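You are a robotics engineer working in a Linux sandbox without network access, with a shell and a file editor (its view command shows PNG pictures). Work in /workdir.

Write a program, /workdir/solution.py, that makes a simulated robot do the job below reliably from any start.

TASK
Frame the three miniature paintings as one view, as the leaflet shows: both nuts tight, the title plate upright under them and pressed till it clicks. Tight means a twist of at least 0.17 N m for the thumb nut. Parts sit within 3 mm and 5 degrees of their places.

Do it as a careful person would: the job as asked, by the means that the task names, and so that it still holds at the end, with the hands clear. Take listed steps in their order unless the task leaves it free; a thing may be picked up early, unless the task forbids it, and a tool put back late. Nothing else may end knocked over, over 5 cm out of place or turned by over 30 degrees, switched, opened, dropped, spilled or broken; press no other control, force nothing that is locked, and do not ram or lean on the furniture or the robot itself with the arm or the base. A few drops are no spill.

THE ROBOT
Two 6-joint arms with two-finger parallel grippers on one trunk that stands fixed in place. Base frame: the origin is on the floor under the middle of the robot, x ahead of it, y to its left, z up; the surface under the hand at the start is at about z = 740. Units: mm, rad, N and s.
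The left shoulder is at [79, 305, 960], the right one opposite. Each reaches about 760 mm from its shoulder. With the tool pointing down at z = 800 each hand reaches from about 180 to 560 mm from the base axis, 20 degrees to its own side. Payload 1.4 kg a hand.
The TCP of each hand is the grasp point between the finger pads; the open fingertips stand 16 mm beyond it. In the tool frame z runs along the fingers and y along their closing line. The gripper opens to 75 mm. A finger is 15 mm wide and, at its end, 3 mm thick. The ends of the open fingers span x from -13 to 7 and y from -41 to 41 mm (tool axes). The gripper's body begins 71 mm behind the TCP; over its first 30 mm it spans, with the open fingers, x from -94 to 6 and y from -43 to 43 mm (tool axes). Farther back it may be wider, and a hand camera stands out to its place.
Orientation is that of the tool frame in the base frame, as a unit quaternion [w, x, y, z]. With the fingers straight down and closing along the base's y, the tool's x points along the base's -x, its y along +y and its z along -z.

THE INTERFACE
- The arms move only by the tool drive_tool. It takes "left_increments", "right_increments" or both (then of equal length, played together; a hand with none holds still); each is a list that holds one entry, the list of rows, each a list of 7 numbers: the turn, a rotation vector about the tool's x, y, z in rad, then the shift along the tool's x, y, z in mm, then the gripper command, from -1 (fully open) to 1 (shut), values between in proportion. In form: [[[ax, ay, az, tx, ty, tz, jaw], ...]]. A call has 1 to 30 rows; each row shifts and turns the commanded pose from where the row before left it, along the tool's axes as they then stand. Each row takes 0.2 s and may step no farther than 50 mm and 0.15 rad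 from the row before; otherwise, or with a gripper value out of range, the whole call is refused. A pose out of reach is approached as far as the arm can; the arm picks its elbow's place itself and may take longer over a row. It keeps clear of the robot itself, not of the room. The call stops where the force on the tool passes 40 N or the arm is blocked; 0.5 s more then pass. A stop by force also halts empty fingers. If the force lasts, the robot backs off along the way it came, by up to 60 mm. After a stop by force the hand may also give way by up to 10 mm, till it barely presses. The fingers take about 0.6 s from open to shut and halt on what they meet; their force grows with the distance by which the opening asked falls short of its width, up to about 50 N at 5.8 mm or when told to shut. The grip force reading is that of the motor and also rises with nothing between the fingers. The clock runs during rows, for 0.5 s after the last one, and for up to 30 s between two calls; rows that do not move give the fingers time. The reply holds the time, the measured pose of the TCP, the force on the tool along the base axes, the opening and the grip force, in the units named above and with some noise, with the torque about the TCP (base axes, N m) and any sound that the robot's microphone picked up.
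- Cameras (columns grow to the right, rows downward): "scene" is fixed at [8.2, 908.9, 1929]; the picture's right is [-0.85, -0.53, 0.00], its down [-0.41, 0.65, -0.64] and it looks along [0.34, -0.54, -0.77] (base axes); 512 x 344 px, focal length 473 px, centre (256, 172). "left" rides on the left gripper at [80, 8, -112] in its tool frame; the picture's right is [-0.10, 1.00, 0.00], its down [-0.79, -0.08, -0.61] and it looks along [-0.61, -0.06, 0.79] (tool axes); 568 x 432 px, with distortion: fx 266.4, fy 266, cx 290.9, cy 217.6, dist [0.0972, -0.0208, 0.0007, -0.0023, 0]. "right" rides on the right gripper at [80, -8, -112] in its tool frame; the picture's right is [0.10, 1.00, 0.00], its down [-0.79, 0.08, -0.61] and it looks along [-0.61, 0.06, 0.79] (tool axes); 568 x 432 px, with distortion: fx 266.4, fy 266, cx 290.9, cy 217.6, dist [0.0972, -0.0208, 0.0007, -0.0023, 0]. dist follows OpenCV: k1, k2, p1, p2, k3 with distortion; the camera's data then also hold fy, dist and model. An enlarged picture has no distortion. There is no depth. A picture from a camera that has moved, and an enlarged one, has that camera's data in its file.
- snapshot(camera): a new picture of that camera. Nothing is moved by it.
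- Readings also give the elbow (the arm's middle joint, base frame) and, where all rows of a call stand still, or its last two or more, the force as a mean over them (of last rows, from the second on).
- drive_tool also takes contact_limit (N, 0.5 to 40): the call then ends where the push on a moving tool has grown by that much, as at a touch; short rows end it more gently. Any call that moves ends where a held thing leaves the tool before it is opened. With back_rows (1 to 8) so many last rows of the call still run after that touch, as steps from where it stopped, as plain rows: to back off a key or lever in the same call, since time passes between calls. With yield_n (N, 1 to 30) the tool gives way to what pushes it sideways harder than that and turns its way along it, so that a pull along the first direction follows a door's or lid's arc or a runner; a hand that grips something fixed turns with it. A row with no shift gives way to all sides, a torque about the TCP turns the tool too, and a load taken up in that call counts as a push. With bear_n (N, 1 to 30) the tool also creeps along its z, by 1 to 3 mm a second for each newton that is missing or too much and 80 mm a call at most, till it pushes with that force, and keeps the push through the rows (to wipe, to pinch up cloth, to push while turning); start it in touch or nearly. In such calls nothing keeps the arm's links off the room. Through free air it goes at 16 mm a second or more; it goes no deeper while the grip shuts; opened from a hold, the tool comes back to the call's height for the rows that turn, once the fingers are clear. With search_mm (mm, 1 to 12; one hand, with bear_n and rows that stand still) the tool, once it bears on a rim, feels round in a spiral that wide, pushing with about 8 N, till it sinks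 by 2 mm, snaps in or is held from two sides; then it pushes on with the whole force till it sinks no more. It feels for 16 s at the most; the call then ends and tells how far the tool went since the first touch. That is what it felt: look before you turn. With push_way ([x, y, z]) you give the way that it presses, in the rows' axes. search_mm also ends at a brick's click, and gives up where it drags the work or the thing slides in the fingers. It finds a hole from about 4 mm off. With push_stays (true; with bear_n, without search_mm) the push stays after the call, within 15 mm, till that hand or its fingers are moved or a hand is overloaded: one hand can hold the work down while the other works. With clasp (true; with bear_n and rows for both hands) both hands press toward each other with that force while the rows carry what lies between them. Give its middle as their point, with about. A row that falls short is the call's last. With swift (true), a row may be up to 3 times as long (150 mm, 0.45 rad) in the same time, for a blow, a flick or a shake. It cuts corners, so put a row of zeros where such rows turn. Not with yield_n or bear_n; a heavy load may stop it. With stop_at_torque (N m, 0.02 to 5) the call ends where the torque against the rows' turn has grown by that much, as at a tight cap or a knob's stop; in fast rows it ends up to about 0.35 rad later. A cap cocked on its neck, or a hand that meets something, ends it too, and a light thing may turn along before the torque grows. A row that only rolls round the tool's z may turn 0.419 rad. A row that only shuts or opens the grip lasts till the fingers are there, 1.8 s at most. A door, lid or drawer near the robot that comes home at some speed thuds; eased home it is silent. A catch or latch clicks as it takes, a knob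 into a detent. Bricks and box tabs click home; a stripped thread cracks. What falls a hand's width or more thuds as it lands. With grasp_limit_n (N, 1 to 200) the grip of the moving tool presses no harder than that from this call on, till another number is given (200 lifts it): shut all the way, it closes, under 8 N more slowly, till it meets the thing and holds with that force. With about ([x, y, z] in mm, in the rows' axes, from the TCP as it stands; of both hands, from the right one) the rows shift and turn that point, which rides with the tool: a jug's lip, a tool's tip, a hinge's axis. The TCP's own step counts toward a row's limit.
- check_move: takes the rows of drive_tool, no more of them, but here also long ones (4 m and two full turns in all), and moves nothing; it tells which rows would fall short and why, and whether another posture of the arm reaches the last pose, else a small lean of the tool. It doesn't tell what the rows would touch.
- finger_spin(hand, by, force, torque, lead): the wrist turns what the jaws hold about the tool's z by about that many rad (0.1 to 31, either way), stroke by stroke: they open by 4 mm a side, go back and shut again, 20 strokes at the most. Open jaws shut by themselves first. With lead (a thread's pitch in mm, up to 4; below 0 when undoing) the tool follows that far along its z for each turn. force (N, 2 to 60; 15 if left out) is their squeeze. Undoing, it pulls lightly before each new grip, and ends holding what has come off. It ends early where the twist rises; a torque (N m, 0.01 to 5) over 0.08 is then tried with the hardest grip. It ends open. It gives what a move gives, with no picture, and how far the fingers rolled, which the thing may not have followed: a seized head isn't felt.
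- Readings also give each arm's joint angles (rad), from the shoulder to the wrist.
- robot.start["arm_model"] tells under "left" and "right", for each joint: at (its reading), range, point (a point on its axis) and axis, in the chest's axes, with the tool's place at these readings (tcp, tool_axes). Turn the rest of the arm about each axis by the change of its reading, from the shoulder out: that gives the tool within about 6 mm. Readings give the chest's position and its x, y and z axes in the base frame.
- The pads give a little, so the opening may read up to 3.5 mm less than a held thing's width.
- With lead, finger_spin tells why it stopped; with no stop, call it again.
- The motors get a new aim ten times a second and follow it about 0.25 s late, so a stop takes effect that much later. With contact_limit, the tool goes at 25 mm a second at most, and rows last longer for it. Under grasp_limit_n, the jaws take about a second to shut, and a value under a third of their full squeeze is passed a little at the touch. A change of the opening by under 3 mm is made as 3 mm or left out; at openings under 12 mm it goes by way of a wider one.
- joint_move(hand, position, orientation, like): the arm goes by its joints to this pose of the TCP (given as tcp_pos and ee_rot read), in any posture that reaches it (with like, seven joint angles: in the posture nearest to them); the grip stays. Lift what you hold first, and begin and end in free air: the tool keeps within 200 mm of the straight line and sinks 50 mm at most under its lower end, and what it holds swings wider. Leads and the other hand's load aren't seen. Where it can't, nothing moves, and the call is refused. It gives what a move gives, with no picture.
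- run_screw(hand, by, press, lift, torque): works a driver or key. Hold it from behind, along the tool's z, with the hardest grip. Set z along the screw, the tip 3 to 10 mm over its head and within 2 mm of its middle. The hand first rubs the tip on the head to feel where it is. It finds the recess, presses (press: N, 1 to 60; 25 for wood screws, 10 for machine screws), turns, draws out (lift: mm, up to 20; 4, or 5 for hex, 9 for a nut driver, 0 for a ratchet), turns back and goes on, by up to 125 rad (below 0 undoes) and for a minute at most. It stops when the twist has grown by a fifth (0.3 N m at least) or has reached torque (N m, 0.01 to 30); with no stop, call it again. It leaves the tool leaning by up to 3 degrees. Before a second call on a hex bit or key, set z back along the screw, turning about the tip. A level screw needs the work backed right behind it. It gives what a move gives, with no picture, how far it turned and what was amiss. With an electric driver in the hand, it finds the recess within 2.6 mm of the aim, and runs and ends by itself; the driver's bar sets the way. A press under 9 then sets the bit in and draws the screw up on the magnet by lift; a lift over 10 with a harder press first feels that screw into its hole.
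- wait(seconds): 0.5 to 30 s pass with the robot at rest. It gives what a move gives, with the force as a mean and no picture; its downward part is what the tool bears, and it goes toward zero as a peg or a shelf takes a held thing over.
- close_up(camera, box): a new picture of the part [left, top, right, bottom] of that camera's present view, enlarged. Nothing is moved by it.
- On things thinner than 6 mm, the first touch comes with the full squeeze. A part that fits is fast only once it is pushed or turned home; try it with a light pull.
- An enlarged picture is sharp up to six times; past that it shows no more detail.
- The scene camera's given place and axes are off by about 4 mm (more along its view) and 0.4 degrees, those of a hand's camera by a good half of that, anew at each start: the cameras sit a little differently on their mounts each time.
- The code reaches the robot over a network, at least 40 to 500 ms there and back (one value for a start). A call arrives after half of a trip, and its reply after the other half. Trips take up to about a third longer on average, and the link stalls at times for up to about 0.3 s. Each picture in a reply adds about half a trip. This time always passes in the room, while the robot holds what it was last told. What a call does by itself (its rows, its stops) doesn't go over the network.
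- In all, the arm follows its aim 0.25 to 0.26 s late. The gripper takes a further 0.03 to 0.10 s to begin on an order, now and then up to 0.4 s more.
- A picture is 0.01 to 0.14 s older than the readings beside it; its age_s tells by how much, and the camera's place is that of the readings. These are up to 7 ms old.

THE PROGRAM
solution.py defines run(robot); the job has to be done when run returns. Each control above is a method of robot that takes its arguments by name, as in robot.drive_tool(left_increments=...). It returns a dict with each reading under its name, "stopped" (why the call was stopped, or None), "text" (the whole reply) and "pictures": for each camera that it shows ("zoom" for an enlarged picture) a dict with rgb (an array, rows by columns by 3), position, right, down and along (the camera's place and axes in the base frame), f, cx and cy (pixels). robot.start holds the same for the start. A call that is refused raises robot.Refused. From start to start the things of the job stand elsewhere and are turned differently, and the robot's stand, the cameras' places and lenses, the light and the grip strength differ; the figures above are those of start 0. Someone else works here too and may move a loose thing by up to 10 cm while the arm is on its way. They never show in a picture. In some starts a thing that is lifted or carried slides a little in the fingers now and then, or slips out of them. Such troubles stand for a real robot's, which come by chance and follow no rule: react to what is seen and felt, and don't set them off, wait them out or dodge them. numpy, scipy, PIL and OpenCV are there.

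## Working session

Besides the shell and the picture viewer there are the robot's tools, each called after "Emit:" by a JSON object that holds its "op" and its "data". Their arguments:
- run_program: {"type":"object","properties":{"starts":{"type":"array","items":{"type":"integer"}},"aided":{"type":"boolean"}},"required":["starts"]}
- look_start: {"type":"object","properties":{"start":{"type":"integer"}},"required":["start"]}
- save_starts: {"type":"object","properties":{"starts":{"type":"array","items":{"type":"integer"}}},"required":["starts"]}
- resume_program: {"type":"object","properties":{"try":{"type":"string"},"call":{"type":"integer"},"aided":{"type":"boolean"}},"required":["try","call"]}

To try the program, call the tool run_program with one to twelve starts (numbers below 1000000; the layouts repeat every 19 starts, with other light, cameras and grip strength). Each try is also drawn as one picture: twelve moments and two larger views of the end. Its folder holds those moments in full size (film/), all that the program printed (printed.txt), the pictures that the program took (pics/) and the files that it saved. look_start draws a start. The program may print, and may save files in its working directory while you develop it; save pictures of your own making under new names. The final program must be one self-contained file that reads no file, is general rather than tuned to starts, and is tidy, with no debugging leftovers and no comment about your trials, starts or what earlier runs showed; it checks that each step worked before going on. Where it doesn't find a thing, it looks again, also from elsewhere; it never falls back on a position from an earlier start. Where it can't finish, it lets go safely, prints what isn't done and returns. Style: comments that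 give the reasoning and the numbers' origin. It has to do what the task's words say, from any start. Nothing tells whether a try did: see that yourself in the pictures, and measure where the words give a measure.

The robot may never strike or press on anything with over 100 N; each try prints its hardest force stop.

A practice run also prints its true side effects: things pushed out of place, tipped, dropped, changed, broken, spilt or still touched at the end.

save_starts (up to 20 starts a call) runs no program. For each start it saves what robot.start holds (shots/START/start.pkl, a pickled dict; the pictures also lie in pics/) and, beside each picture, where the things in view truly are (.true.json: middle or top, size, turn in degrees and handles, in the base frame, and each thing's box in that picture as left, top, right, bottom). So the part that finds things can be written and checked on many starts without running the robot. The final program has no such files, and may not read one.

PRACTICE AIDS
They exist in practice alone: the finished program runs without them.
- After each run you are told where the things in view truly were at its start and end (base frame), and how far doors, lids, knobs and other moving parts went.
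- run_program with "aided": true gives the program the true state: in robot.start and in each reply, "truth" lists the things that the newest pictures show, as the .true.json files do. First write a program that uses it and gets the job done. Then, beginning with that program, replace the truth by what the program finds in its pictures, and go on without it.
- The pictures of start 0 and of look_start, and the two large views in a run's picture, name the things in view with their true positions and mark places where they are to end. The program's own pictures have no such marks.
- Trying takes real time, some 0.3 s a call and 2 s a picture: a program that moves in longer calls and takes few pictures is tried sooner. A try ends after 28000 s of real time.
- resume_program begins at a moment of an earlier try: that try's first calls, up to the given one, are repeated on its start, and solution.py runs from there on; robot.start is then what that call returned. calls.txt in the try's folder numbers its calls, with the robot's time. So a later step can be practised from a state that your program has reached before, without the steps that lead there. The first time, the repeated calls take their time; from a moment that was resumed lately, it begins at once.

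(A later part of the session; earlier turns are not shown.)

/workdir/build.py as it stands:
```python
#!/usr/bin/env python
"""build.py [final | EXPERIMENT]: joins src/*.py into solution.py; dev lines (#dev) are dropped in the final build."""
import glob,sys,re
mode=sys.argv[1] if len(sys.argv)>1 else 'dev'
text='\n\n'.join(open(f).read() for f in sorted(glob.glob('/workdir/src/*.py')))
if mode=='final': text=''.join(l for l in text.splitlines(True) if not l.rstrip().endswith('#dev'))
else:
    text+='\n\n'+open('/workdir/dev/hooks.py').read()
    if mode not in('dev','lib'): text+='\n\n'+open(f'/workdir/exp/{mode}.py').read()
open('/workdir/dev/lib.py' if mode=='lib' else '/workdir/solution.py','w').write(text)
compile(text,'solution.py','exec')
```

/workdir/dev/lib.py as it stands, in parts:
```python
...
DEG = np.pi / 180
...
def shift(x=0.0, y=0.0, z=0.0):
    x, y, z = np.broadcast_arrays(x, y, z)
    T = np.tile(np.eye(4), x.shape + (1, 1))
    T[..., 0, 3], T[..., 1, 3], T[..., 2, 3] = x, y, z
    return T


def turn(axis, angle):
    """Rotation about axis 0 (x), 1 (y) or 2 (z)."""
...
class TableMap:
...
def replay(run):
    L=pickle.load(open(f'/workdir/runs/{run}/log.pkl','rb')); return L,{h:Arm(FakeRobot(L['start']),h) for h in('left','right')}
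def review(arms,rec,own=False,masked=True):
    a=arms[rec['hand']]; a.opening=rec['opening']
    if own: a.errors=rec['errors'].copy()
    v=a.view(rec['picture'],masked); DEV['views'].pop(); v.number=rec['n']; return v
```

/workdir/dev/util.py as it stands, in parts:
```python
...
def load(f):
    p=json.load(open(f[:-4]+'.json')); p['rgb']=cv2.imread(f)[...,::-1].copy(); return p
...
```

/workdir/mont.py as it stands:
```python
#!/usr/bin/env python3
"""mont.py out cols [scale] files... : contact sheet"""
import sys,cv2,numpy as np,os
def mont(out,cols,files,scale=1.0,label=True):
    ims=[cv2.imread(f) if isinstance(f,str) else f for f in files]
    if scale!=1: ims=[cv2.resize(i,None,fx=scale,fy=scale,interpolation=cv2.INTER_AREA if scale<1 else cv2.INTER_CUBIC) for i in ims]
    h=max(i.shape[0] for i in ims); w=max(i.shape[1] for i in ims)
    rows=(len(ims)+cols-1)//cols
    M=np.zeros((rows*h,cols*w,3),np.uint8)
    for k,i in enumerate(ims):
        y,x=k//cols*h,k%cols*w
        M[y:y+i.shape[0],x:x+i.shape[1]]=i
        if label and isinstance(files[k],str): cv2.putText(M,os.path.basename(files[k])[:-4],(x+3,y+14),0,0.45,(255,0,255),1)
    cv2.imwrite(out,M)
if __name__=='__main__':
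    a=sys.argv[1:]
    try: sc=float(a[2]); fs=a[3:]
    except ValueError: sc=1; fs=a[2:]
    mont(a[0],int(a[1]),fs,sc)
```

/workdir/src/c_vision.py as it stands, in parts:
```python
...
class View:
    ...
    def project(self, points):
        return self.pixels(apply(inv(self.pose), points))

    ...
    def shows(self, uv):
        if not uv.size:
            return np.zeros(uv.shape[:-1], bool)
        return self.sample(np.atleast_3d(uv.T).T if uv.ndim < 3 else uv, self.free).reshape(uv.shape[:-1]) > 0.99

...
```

```bash
cd /workdir && cat dev/hooks.py dev/geom2.py /tmp/c3.py exp/survey.py; cp /tmp/c3.py dev/c3.py
```

```text
# ---- development hooks
import pickle,time,os
np.set_printoptions(precision=2,suppress=True,linewidth=170)
DEV=dict(views=[],calls=[],t0=time.time(),n=0)
def say(*a):
    with open('log.txt','a') as f: print('%4.0f #%d'%(time.time()-DEV['t0'],DEV['n']),*a,file=f)
def note_view(v):
    v.number=DEV['n']; DEV['views'].append(dict(n=DEV['n'],hand=v.arm.name,q=v.q,opening=v.opening,picture=v.picture,errors=v.arm.errors.copy(),tag=DEV.get('tag')))
def note_call(arm,rows,options):
    DEV['calls'].append(dict(n=DEV['n'],hand=arm.name,rows=rows,options=options,aim=arm.aim,q=arm.q,reply={k:v for k,v in arm.reply.items() if k not in('pictures','truth')}))
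    if arm.reply['stopped']: say('STOP',arm.name,arm.reply['stopped'])
    snd=[l for l in arm.reply['text'].split('\n') if not l.startswith(('left','right','time','chest'))]
    if snd: say('TEXT',snd)
class Counted:
    def __init__(s,r): s._r=r; s.start=r.start; s.Refused=r.Refused; DEV['truth']=r.start.get('truth')
    def __getattr__(s,k):
        def f(**a):
            DEV['n']+=1; r=getattr(s._r,k)(**a)
            if r.get('truth'): DEV['truth']=r['truth']
            return r
        return f
def dev_save(robot,**extra):
    pickle.dump(dict(start=robot.start,views=DEV['views'],calls=DEV['calls'],**extra),open('log.pkl','wb'))
def draw(fit,scale=1):
    ims=[];k=0
    for o in fit.outlines:
        im=cv2.resize(np.asarray(o.view.picture['rgb'])[...,::-1].copy(),None,fx=scale,fy=scale,interpolation=cv2.INTER_CUBIC)
        uv=o.view.project(apply(fit.pose,o.points))
        for p in uv:
            h=fit.hits[k];k+=1
            cv2.circle(im,tuple(int(round(((x+.5)*scale-.5)*16)) for x in p),16,(255,0,255) if h>.25 else (0,0,255),-1,cv2.LINE_AA,4)
        ims.append(im)
    return ims
def show_fit(fit,tag):
    os.makedirs('fits',exist_ok=True)
    for i,im in enumerate(draw(fit)):
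        cv2.putText(im,'%s %.2f %d'%(tag,fit.score,fit.support),(4,424),0,.5,(0,255,255),1)
        cv2.imwrite('fits/%03d_%s%s.jpg'%(DEV['n'],tag.replace(' ','_'),i or ''),im)
def pp(T): return '[%.1f %.1f %.1f | %.1f %.1f %.1f]'%(*T[:3,3],*(Rotation.from_matrix(T[:3,:3]).as_euler('xyz')/DEG))
class FakeRobot:
    def __init__(s,start): s.start=start
def replay(run):
    L=pickle.load(open(f'/workdir/runs/{run}/log.pkl','rb')); return L,{h:Arm(FakeRobot(L['start']),h) for h in('left','right')}
def review(arms,rec,own=False,masked=True):
    a=arms[rec['hand']]; a.opening=rec['opening']
    if own: a.errors=rec['errors'].copy()
    v=a.view(rec['picture'],masked); DEV['views'].pop(); v.number=rec['n']; return v
from lib import *
import sys; sys.path.insert(0,'/workdir')
from mont import mont
def nearest(shape,X):
    A,B=shape.edges[:,0],shape.edges[:,1]; d=B-A
    t=np.clip(((X[:,None]-A)*d).sum(2)/(d*d).sum(1),0,1); Q=A+t[...,None]*d
    k=((Q-X[:,None])**2).sum(2).argmin(1); return Q[np.arange(len(X)),k]
def fitgeom(make,G,keys,data,reaches=(10,6,4,3,3)):
    "data: dicts with views,T (prior),spread,others; cur is added"
    G=dict(G)
    for R in reaches:
        S=make(G); Sp=[make({**G,k:G[k]+.02}) for k in keys]; H=np.eye(len(keys))*.3; g=np.zeros(len(keys)); sc=[]
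        for it in data:
            f=refine(it['views'],S,it['T'],it['spread'],it.get('others',()),start=it.get('cur'),reaches=(R,)); it['cur']=T=f.pose; it['fit']=f; sc.append(f.score)
            outs=[o for o in (Outline(v,S,T,it.get('others',()),5) for v in it['views']) if len(o.uv)]
            if not outs: continue
            K=np.concatenate([np.stack([((o.view.project(apply(T,nearest(s,o.points)))-o.view.project(apply(T,o.points)))*o.across).sum(1)/.02 for s in Sp],1) for o in outs])
            J=np.concatenate([o.jacobian(T,T) for o in outs]); place,st=(np.concatenate(v) for v in zip(*[o.steps(R+3) for o in outs]))
            pull=st*np.exp(-.5*(place/max(R/2.5,1))**2); tot=pull.sum(1); res=(pull*place).sum(1)/(tot+1e-9); w=np.concatenate([o.weight for o in outs])*tot/(tot+.08)/4
            W=np.diag(np.array(it['spread'],float)**-2); d0=untwist(inv(it['T'])@T)
            A=np.linalg.inv((J.T*w)@J+W); Bm=(J.T*w)@K
            H+=(K.T*w)@K-Bm.T@A@Bm; g+=K.T@(w*res)-Bm.T@A@(J.T@(w*res)-W@d0)
        d=np.linalg.solve(H,g)*1.3
        for k,x in zip(keys,d): G[k]=G[k]+x
        print(R,'%.3f'%np.mean(sc),' '.join('%s=%.2f'%(k,G[k]) for k in keys))
    return G
import sys; sys.path.insert(0,'/workdir/dev')
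from geom2 import *
import glob,lib
lib.show_fit=lambda *a:None
LAY=pickle.load(open('dev/layouts.pkl','rb'))
BP={s:[t['centre'][:2] for t in LAY[s] if t['name']=='backing board'] for s in LAY}; BP[9]=[(530,-100)]; BP[0]=[(580,0)]
I=np.eye(4)
def board_fit(v,wide):
    tool=v.arm.tool_at(v.q); sp=[15,15,15,.07,.07,.07]
    c=search(v,BOARD,I,planar(24,3,np.arange(-6,7,2)*DEG),blur=3) if wide else [I]
    fits=[refine([v],BOARD,I,sp,pivot=tool,start=x,reaches=(20,14,10,6,3)) for x in c]
    return max(fits,key=lambda f:f.support,default=Fit(I))
def calibrate(run):
    L,arms=replay(run); ALL=[]
    for h,a in arms.items():
        t=time.time(); recs=[r for r in L['views'] if r['hand']==h]
        a.fit_fingers(review(arms,[r for r in recs if r['tag']=='finger'][0],masked=False))
        vs=[review(arms,r) for r in recs if r['tag']!='finger']
        M=TableMap([v for v,r in zip(vs,[r for r in recs if r['tag']!='finger']) if r['tag']=='survey'],(50,0),(500,300),8)
        g=M.match(M.share('card','wood'),M.share('table'),(342,170),np.arange(-24,25,4)*DEG,2)
        a.stand=inv(g[0][1])@a.stand
        for v in vs: a.place(v)
        vs.sort(key=lambda v:-len(Outline(v,BOARD,I,[],6).uv)); sc=[]
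        for v in vs[:6]:
            a.place(v); f=board_fit(v,len(a.sightings)<2); sc.append(f.score)
            if f.score>.3 and f.support>60: a.learn(v,f,a.tool_at(v.q))
        print(run[9:],h[0],'%.2f %.2f'%(g[0][0],g[1][0]),np.array(sc),'mis',a.misfit.round(1),pp(a.foot@inv(a.base)),'%.0fs'%(time.time()-t))
        ALL+=[a.place(v) for v in vs]
    return L,arms,ALL
if __name__=='__main__':
  OUT={}
  for run in sorted(glob.glob('runs/%s_*'%sys.argv[1])):
    L,arms,vs=calibrate(run[5:])
    for h,a in arms.items(): OUT[run[5:],h]=(a.stand,a.errors.copy())
  pickle.dump(OUT,open('/tmp/cal%s.pkl'%sys.argv[1],'wb'))
def run(robot):
    robot=Counted(robot); arms=[Arm(robot,h) for h in('left','right')]; scene=[]
    def at(a,az,r,z,lean,roll=0,side=0):
        return a.foot@turn(2,az*DEG*a.outward)@shift(r,0,z-960)@turn(1,-lean*DEG)@turn(0,side*DEG)@turn(2,roll*DEG)@DOWN
    def park(a): a.follow([a.joints(at(a,55,240,980,-5))],48)
    try:
        for a in arms: park(a)
        scene.append(robot.snapshot(camera='scene')['pictures']['scene'])
        for a in arms:
            DEV['tag']='survey'
            a.snapshot()
            for p in ((40,420,960,22),(8,420,960,22),(-25,420,960,22),(-55,400,960,15),(-50,250,980,-5),(0,250,980,-5)):
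                a.follow([a.joints(at(a,*p))],48,rest=1); a.snapshot()
                if p[0]==0:
                    DEV['tag']='finger'; a.close_up(apply(a.pose,np.concatenate(finger_hulls(75)[::3])),masked=False)
            DEV['tag']='calib'
            b=np.array([505,-100])-a.foot[:2,3]; az=np.arctan2(b[1],b[0])/DEG*a.outward; r=length(b)
            for p in ((az-4*a.outward,min(r-20,490),880,12,-85),(az,min(r-20,500),870,25,0,15),(az+4*a.outward,min(r-20,490),880,12,85)):
                a.follow([a.joints(at(a,*p))],48,rest=1); a.snapshot()
            a.follow([a.joints(at(a,0,250,980,-5))],48); park(a)
    finally: dev_save(robot,scene=scene)
```

```bash
cd /workdir; ls runs/005_start2 runs/005_start2/pics | head -80; ls runs/011_start19
```

```text
runs/005_start2:
calls.txt
film
film.png
log.pkl
pics
printed.txt
solution.py

runs/005_start2/pics:
000_left.json
000_left.png
000_right.json
000_right.png
000_scene.json
000_scene.png
002_right.json
002_right.png
003_zoom.json
003_zoom.png
007_right.json
007_right.png
008_zoom.json
008_zoom.png
012_right.json
012_right.png
013_zoom.json
013_zoom.png
014_zoom.json
014_zoom.png
018_right.json
018_right.png
019_zoom.json
019_zoom.png
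020_zoom.json
020_zoom.png
024_right.json
024_right.png
025_zoom.json
025_zoom.png
026_right.json
026_right.png
028_right.json
028_right.png
029_zoom.json
029_zoom.png
030_zoom.json
030_zoom.png
031_zoom.json
031_zoom.png
032_zoom.json
032_zoom.png
036_left.json
036_left.png
037_zoom.json
037_zoom.png
041_left.json
041_left.png
042_zoom.json
042_zoom.png
calls.txt
film
film.png
log.pkl
pics
printed.txt
solution.py
```

View /workdir/start0/pics/000_scene.png

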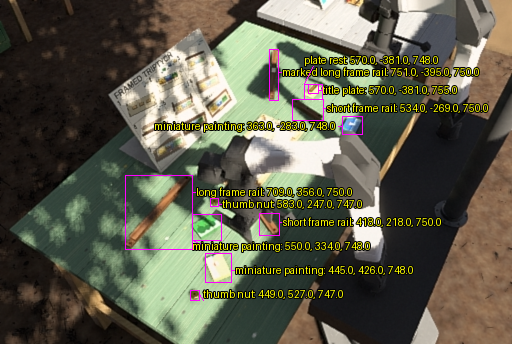

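```bash
cd /workdir && ./mont.py v/m.png 3 0.9 runs/005_start2/pics/{003,008,013,014,019,020,025,029,030,031,032,037}_zoom.png && python - <<'E'
import pickle
L=pickle.load(open('dev/layouts.pkl','rb'))
for s in L:
    print(s,'; '.join('%s %s %s'%(t['name'].replace('frame ','').replace('miniature ','')[:11],tuple(int(x) for x in t['centre'][:2]),t.get('turn',t.get('yaw'))) for t in L[s]))
print(L[2][0])
E
```

```text
0 painting (445, 426) -34.0; painting (363, -283) 96.0; painting (550, 334) 70.0; marked long (751, -395) 118.0; long rail (709, 356) 92.0; short rail (418, 218) -27.0; short rail (534, -269) -13.0; thumb nut (583, 247) 166.0; thumb nut (449, 527) -96.0; title plate (570, -381) -92.0; plate rest (570, -381) -92.0
1 painting (496, 177) 128.0; painting (329, -387) -122.0; painting (286, 35) 93.0; marked long (636, -600) 165.0; long rail (581, 272) 92.0; short rail (784, 187) 116.0; short rail (702, -459) -129.0; thumb nut (462, 382) -116.0; thumb nut (563, 66) -12.0; title plate (511, -467) -85.0; backing boa (480, -150) -90.0; plate rest (511, -467) -85.0; leaflet (786, -147) -93.0
2 painting (481, 230) 11.0; painting (700, -247) 114.0; painting (320, 52) -130.0; marked long (762, -480) -93.0; long rail (734, 266) -42.0; short rail (560, 195) -100.0; short rail (446, -357) 2.0; thumb nut (583, 369) -173.0; thumb nut (576, 322) 32.0; title plate (355, -464) -67.0; plate rest (355, -464) -67.0; backing boa (530, -100) -90.0
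3 painting (316, 83) -46.0; painting (261, -303) 16.0; painting (349, -44) -142.0; marked long (705, -630) -94.0; long rail (599, 240) 81.0; short rail (760, 166) -95.0; short rail (471, -496) 155.0; thumb nut (480, 75) 138.0; thumb nut (497, 147) 106.0; title plate (348, -496) -57.0; backing boa (480, -200) -90.0; plate rest (348, -496) -57.0
4 painting (557, 217) -175.0; painting (400, -404) -108.0; painting (486, 53) -2.0; marked long (756, -561) -106.0; long rail (461, 297) -174.0; short rail (310, 208) 33.0; short rail (275, -400) 52.0; thumb nut (584, 86) 3.0; thumb nut (472, -5) -85.0; title plate (513, -594) -63.0; plate rest (513, -594) -63.0; backing boa (530, -200) -90.0
5 painting (426, 232) 179.0; painting (400, -374) -107.0; painting (359, 361) -173.0; marked long (765, -482) -32.0; long rail (721, 393) 176.0; short rail (521, 164) -175.0; short rail (439, -289) -10.0; thumb nut (750, 340) 74.0; thumb nut (540, 329) -103.0; title plate (507, -393) -97.0; plate rest (507, -393) -97.0; backing boa (530, -100) -90.0
6 painting (297, 70) 145.0; painting (250, -362) 68.0; painting (612, 150) 4.0; marked long (528, -493) 87.0; long rail (694, 397) -99.0; short rail (577, 326) -80.0; short rail (617, -408) -108.0; thumb nut (299, 359) -127.0; thumb nut (339, 239) -166.0; title plate (469, -352) -94.0; backing boa (480, -50) -90.0; plate rest (469, -352) -94.0
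7 painting (341, -60) -127.0; painting (337, -261) -37.0; painting (383, 50) -148.0; marked long (598, -677) -62.0; long rail (679, 174) 64.0; short rail (322, 144) -5.0; short rail (531, -462) 5.0; thumb nut (627, -79) 29.0; thumb nut (515, 102) -77.0; title plate (312, -541) -74.0; backing boa (480, -200) -90.0; plate rest (312, -541) -74.0; leaflet (795, -272) -93.0
8 painting (348, -10) 94.0; painting (351, -269) -65.0; painting (498, 444) -86.0; marked long (669, -456) -95.0; long rail (635, 344) 99.0; short rail (766, 260) -107.0; short rail (566, -373) -97.0; thumb nut (559, 236) -118.0; thumb nut (407, 358) 2.0; title plate (487, -431) -68.0; backing boa (530, -50) -90.0
9 painting (400, 322) -42.0; painting (455, -509) 11.0; painting (589, 366) -114.0; marked long (680, -460) -93.0; long rail (792, 241) -147.0; short rail (355, -114) -104.0; short rail (564, -380) 78.0; thumb nut (476, 151) 4.0; title plate (467, -351) -123.0; plate rest (467, -351) -123.0
10 painting (512, 320) 44.0; painting (350, -286) 121.0; painting (526, 169) -25.0; marked long (596, -544) 162.0; long rail (612, 56) 92.0; short rail (413, 440) -62.0; short rail (651, -308) 69.0; thumb nut (617, 259) -53.0; thumb nut (504, 438) 81.0; title plate (452, -303) -90.0; backing boa (480, -50) -90.0; plate rest (452, -303) -90.0
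11 painting (410, 359) -61.0; painting (580, -600) 160.0; painting (330, 252) -89.0; marked long (698, -541) -105.0; long rail (579, 211) -90.0; short rail (303, 88) 147.0; short rail (512, -424) 67.0; thumb nut (530, 252) -21.0; thumb nut (692, 131) -174.0; title plate (336, -430) -118.0; plate rest (336, -430) -118.0; backing boa (480, -150) -90.0
12 painting (361, 202) 139.0; painting (376, -240) -46.0; painting (515, 79) 87.0; marked long (730, -525) -121.0; long rail (756, 267) 113.0; short rail (603, 245) 163.0; short rail (545, -405) 88.0; thumb nut (511, 331) 50.0; thumb nut (413, 345) -32.0; title plate (537, -527) -128.0; plate rest (537, -527) -128.0
13 painting (487, 291) -164.0; painting (280, -267) -52.0; marked long (553, -666) -78.0; long rail (586, 124) -85.0; short rail (514, 74) -84.0; short rail (289, -550) -120.0; thumb nut (348, -154) 23.0; thumb nut (384, 24) -121.0; title plate (427, -492) -93.0; plate rest (427, -492) -93.0; backing boa (480, -200) -90.0
14 painting (568, 374) 163.0; painting (517, -219) -153.0; painting (380, -80) -151.0; marked long (702, -407) 84.0; long rail (713, 401) 121.0; short rail (674, 3) 87.0; short rail (328, -254) 70.0; thumb nut (388, 169) -34.0; thumb nut (536, 236) 33.0; title plate (488, -317) -107.0; plate rest (488, -317) -107.0
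15 painting (373, 78) -53.0; painting (518, -558) -18.0; painting (360, 210) 71.0; marked long (596, -537) -90.0; long rail (527, 268) 90.0; short rail (250, 11) -136.0; short rail (297, -461) 146.0; thumb nut (461, 32) -99.0; thumb nut (474, 211) -16.0; title plate (473, -446) -95.0; plate rest (473, -446) -95.0; backing boa (480, -200) -90.0
16 painting (358, 162) -121.0; painting (382, -380) 141.0; painting (282, -40) -125.0; marked long (590, -591) -86.0; long rail (699, 207) -80.0; short rail (462, 105) -55.0; short rail (310, -265) -90.0; thumb nut (464, 221) -92.0; thumb nut (562, 200) 173.0; title plate (482, -412) -99.0; backing boa (480, -150) -90.0
17 painting (530, 231) 144.0; painting (704, -375) -145.0; painting (728, 360) 178.0; marked long (545, -342) -101.0; long rail (535, 457) -92.0; short rail (384, 240) 27.0; short rail (312, -275) -82.0; thumb nut (467, 328) 87.0; thumb nut (419, 402) -41.0; title plate (455, -307) -97.0; plate rest (455, -307) -97.0; backing boa (480, 0) -90.0
18 painting (464, 267) 30.0; painting (306, -228) 70.0; painting (661, 181) 100.0; marked long (573, -570) -3.0; long rail (572, 292) -78.0; short rail (321, 106) -63.0; short rail (248, -396) -83.0; thumb nut (539, 97) 159.0; thumb nut (749, 261) 83.0; title plate (529, -401) -72.0; plate rest (529, -401) -72.0; backing boa (480, -100) -90.0
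{'name': 'miniature painting', 'centre': [481.0, 230.0, 748.0], 'size': [70.0, 50.0, 16.0], 'yaw': 11.0, 'tilt': 0, 'foot_top_z': [740.0, 756.0], 'box': [315, 148, 358, 203]}
```

View /workdir/v/m.png

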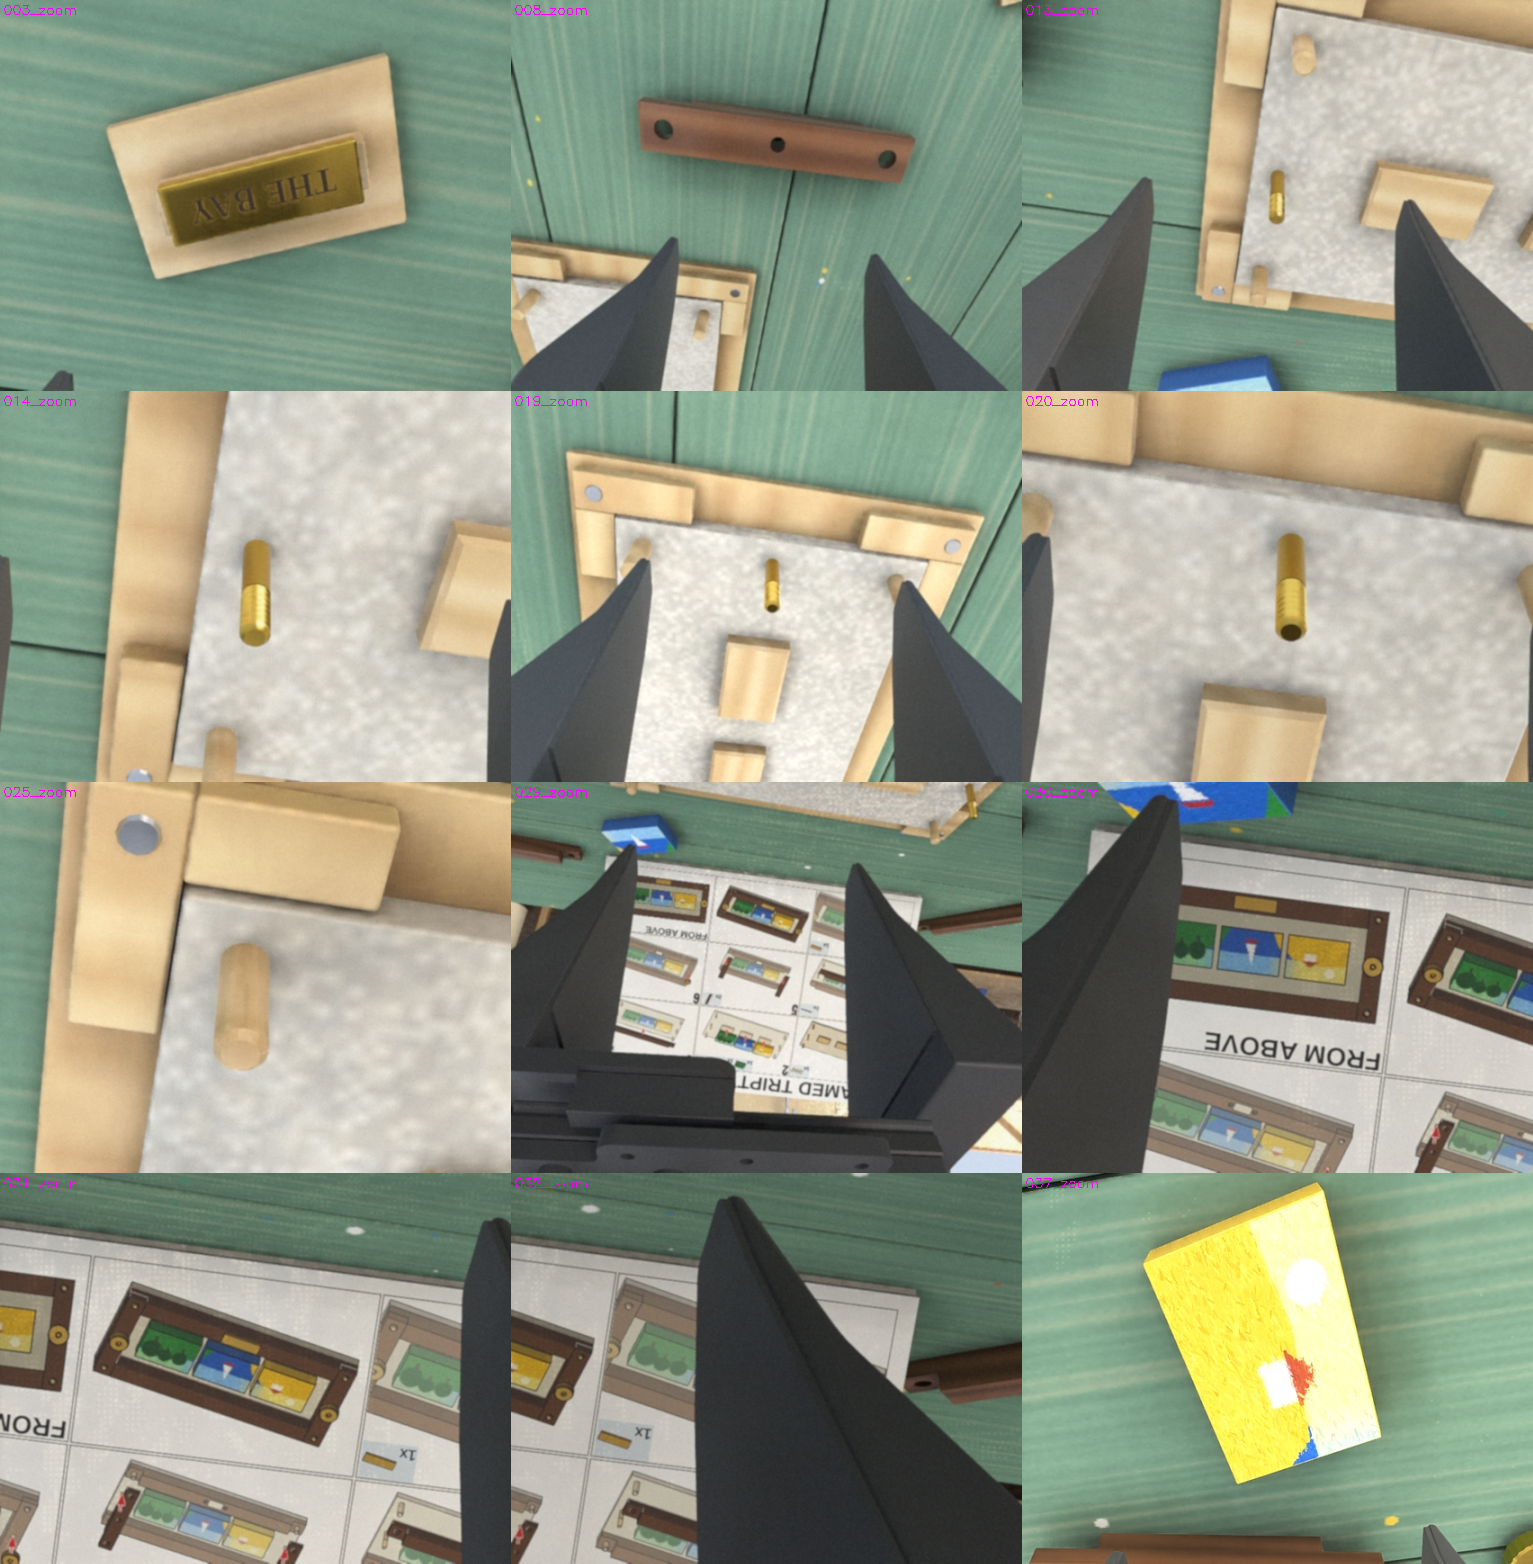

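```bash
cd /workdir && ./build.py lib && sed -i 's#/tmp/cal%s.pkl#/workdir/dev/cal%s.pkl#' dev/c3.py && cp /tmp/cal011.pkl dev/ && python dev/c3.py 012 && cat > dev/data.py <<'E'
import sys; sys.path.insert(0,'/workdir/dev')
from geom2 import *
import glob,lib
LAY=pickle.load(open('/workdir/dev/layouts.pkl','rb'))
BP={s:[t['centre'][:2] for t in LAY[s] if t['name']=='backing board'] for s in LAY}; BP[9]=[(530,-100)]; BP[0]=[(580,0)]; BP[12]=[(530,-150)]
CAL={}
for k in('011','012'): CAL.update(pickle.load(open(f'/workdir/dev/cal{k}.pkl','rb')))
RUNS=sorted({r for r,h in CAL})
def load(run,tags=('survey','calib')):
    L,arms=replay(run)
    for h,a in arms.items(): a.stand,a.errors=CAL[run,h]
    vs=[review(arms,r) for r in L['views'] if r['tag'] in tags]
    return L,arms,vs
def truth(run):
    s=int(run.split('start')[1])%19; W=turn(2,np.pi/2)@shift(-BP[s][0][0],-BP[s][0][1],-740)
    return [(t['name'],W@shift(*t['centre'][:2],740)@turn(2,t['yaw']*DEG)) for t in LAY[s]]
PAL=np.array([(60,80,70),(255,255,255),(228,197,145),(170,60,40),(255,140,0),(255,255,0),(0,80,255),(0,255,0)],np.float32)
def map_image(M):
    im=(M.shares@PAL)[::-1,:,::-1].astype(np.uint8).copy(); im[M.seen[::-1]==0]=(40,0,40); return im
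def px(M,p): return ((p[...,:2]-M.origin)/M.CELL*[1,-1]+[0,M.places.shape[0]-1])
E
cat > /tmp/m1.py <<'E'
from data import *
ims=[]
for run in RUNS:
    L,arms,vs=load(run); M=TableMap(vs); ims.append(map_image(M)); cv2.putText(ims[-1],run,(4,14),0,.5,(0,255,255))
cv2.imwrite('v/m.png',np.vstack([np.hstack(ims[i:i+3]) for i in range(0,12,3)]))
E
PYTHONPATH=dev python /tmp/m1.py
```

```text
31 l 0.47 0.42 [0.62 0.64 0.52 0.63 0.56 0.57] mis [3.4 2.2 2.  1.4 1.3 1.4] [512.7 -149.4 736.6 | -0.6 0.0 -89.4] 1s
31 r 0.81 0.43 [0.56 0.6  0.61 0.71 0.56 0.53] mis [0.6 1.1 1.8 2.1 0.9 1.4] [518.5 -146.0 735.4 | -0.8 0.3 -89.7] 1s
33 l 0.82 0.47 [0.62 0.58 0.59 0.58 0.69 0.55] mis [1.2 2.1 2.9 1.4 1.9 1.6] [538.9 4.7 733.4 | -0.6 -0.0 -89.3] 1s
33 r 0.89 0.42 [0.64 0.63 0.74 0.6  0.68 0.59] mis [1.5 1.4 1.7 1.5 2.  1.5] [521.6 3.0 733.4 | -0.9 0.1 -89.6] 1sTraceback (most recent call last):
  File "/tmp/m1.py", line 1, in <module>
    from data import *
  File "/workdir/dev/data.py", line 2, in <module>
    from geom2 import *
  File "/workdir/dev/geom2.py", line 1, in <module>
    from lib import *
  File "/workdir/dev/lib.py", line 3, in <module>
    import cv2
ModuleNotFoundError: No module named 'cv2'
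```

```bash
cd /workdir && echo $PYTHONPATH && cat > py <<'E'
#!/bin/bash
cd /workdir; PYTHONPATH=/workdir/dev:/workdir:$PYTHONPATH exec python "$@"
E
chmod +x py && sed -i 's/BP\[12\]=\[(530,-150)\]/BP[12]=[(530,-150)]; BP[14]=[(530,0)]/' dev/data.py && ./py /tmp/m1.py
```

```text
(no output)
```

View /workdir/v/m.png

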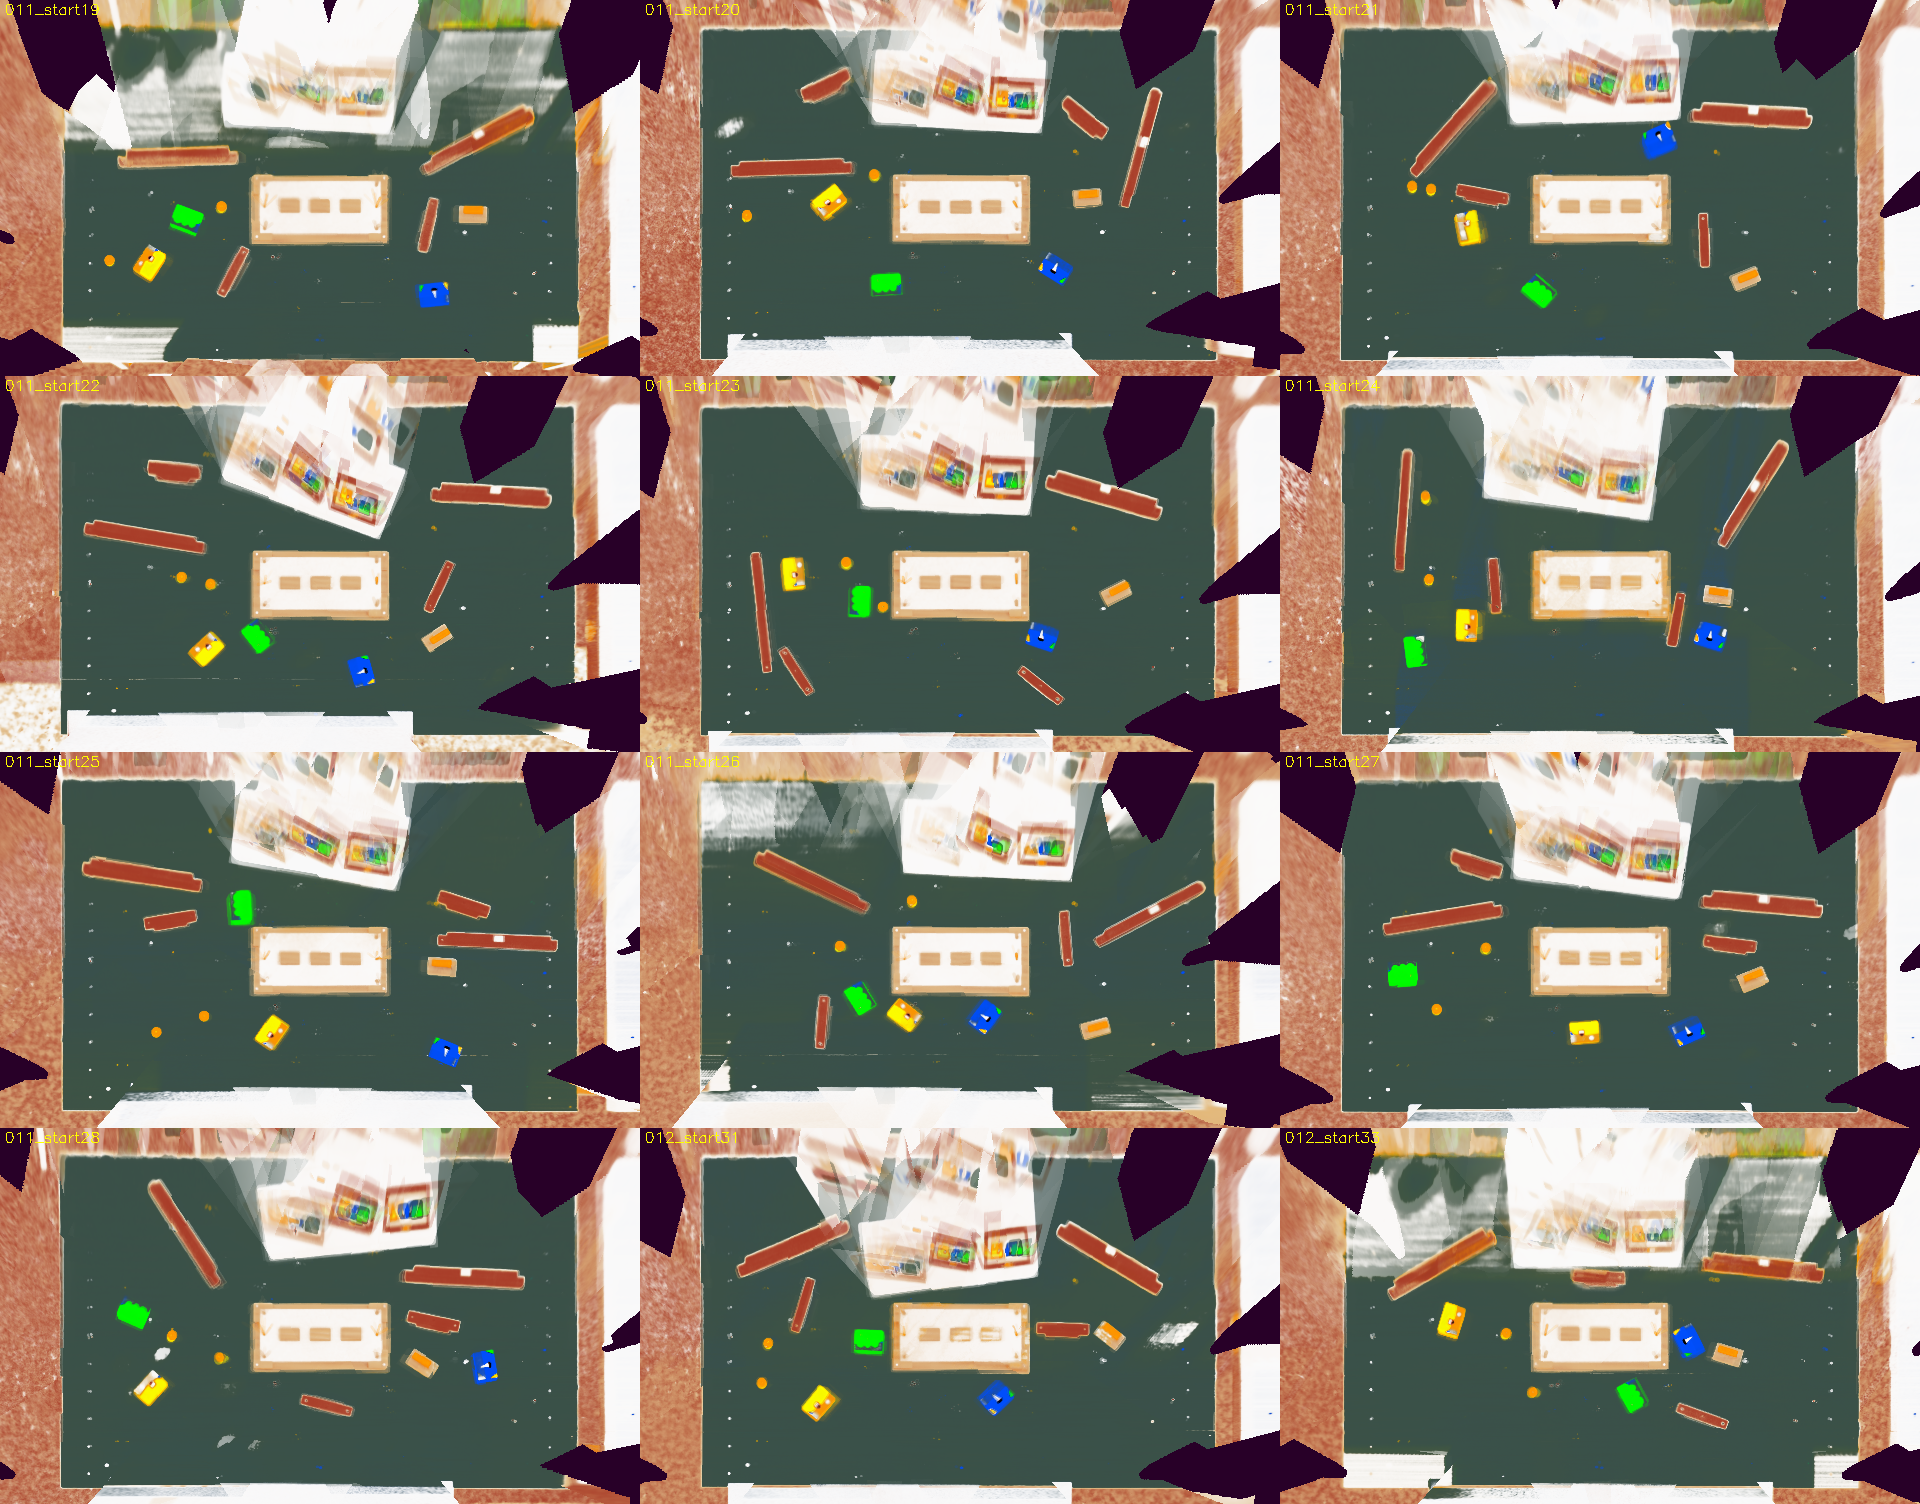

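```bash
cd /workdir && cat > /tmp/m2.py <<'E'
from data import *
ims=[]
for run in ('011_start22','012_start31','012_start33'):
    L,arms,vs=load(run)
    P=np.array([(x,y,z) for x in np.linspace(-210,210,9) for y,z in((200,0),(250,130),(300,260))])
    vs.sort(key=lambda v:-v.shows(v.project(P)).sum())
    ims+=[np.asarray(v.picture['rgb'])[...,::-1] for v in vs[:2]]
    ims.append(cv2.resize(np.asarray(L['scene'][0]['rgb'])[:216,20:304,::-1],(568,432),interpolation=cv2.INTER_CUBIC))
cv2.imwrite('v/m.png',np.vstack([np.hstack(ims[i:i+3]) for i in range(0,9,3)]))
for s in LAY:
    for t in LAY[s]:
        if t['name']=='leaflet' or (s==1 and t['name'] in('backing board','thumb nut','title plate','plate rest')): print(s,t)
E
./py /tmp/m2.py
```

```text
1 {'name': 'thumb nut', 'centre': [462.0, 382.0, 747.0], 'size': [24.0, 24.0, 14.0], 'yaw': -116.0, 'tilt': 0, 'foot_top_z': [740.0, 754.0], 'box': [243, 212, 259, 226]}
1 {'name': 'thumb nut', 'centre': [563.0, 66.0, 747.0], 'size': [24.0, 24.0, 14.0], 'yaw': -12.0, 'tilt': 0, 'foot_top_z': [740.0, 754.0], 'box': [79, 263, 98, 276]}
1 {'name': 'title plate', 'centre': [511.0, -467.0, 755.0], 'size': [48.0, 15.0, 10.0], 'yaw': -85.0, 'tilt': 0, 'foot_top_z': [750.0, 760.0]}
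1 {'name': 'backing board', 'centre': [480.0, -150.0, 767.0], 'size': [302.0, 130.0, 42.0], 'yaw': -90.0, 'tilt': 0, 'foot_top_z': [746.0, 788.0], 'box': [-7, 210, 44, 275]}
1 {'name': 'plate rest', 'centre': [511.0, -467.0, 748.0], 'size': [70.0, 40.0, 16.0], 'yaw': -85.0, 'tilt': 0, 'foot_top_z': [740.0, 756.0]}
1 {'name': 'leaflet', 'centre': [786.0, -147.0, 873.0], 'size': [420.0, 193.0, 265.0], 'yaw': -93.0, 'tilt': 0, 'foot_top_z': [740.0, 1005.0], 'box': [-14, 311, 124, 449]}
7 {'name': 'leaflet', 'centre': [795.0, -272.0, 873.0], 'size': [420.0, 193.0, 265.0], 'yaw': -93.0, 'tilt': 0, 'foot_top_z': [740.0, 1005.0], 'box': [-14, 291, 249, 449]}
```

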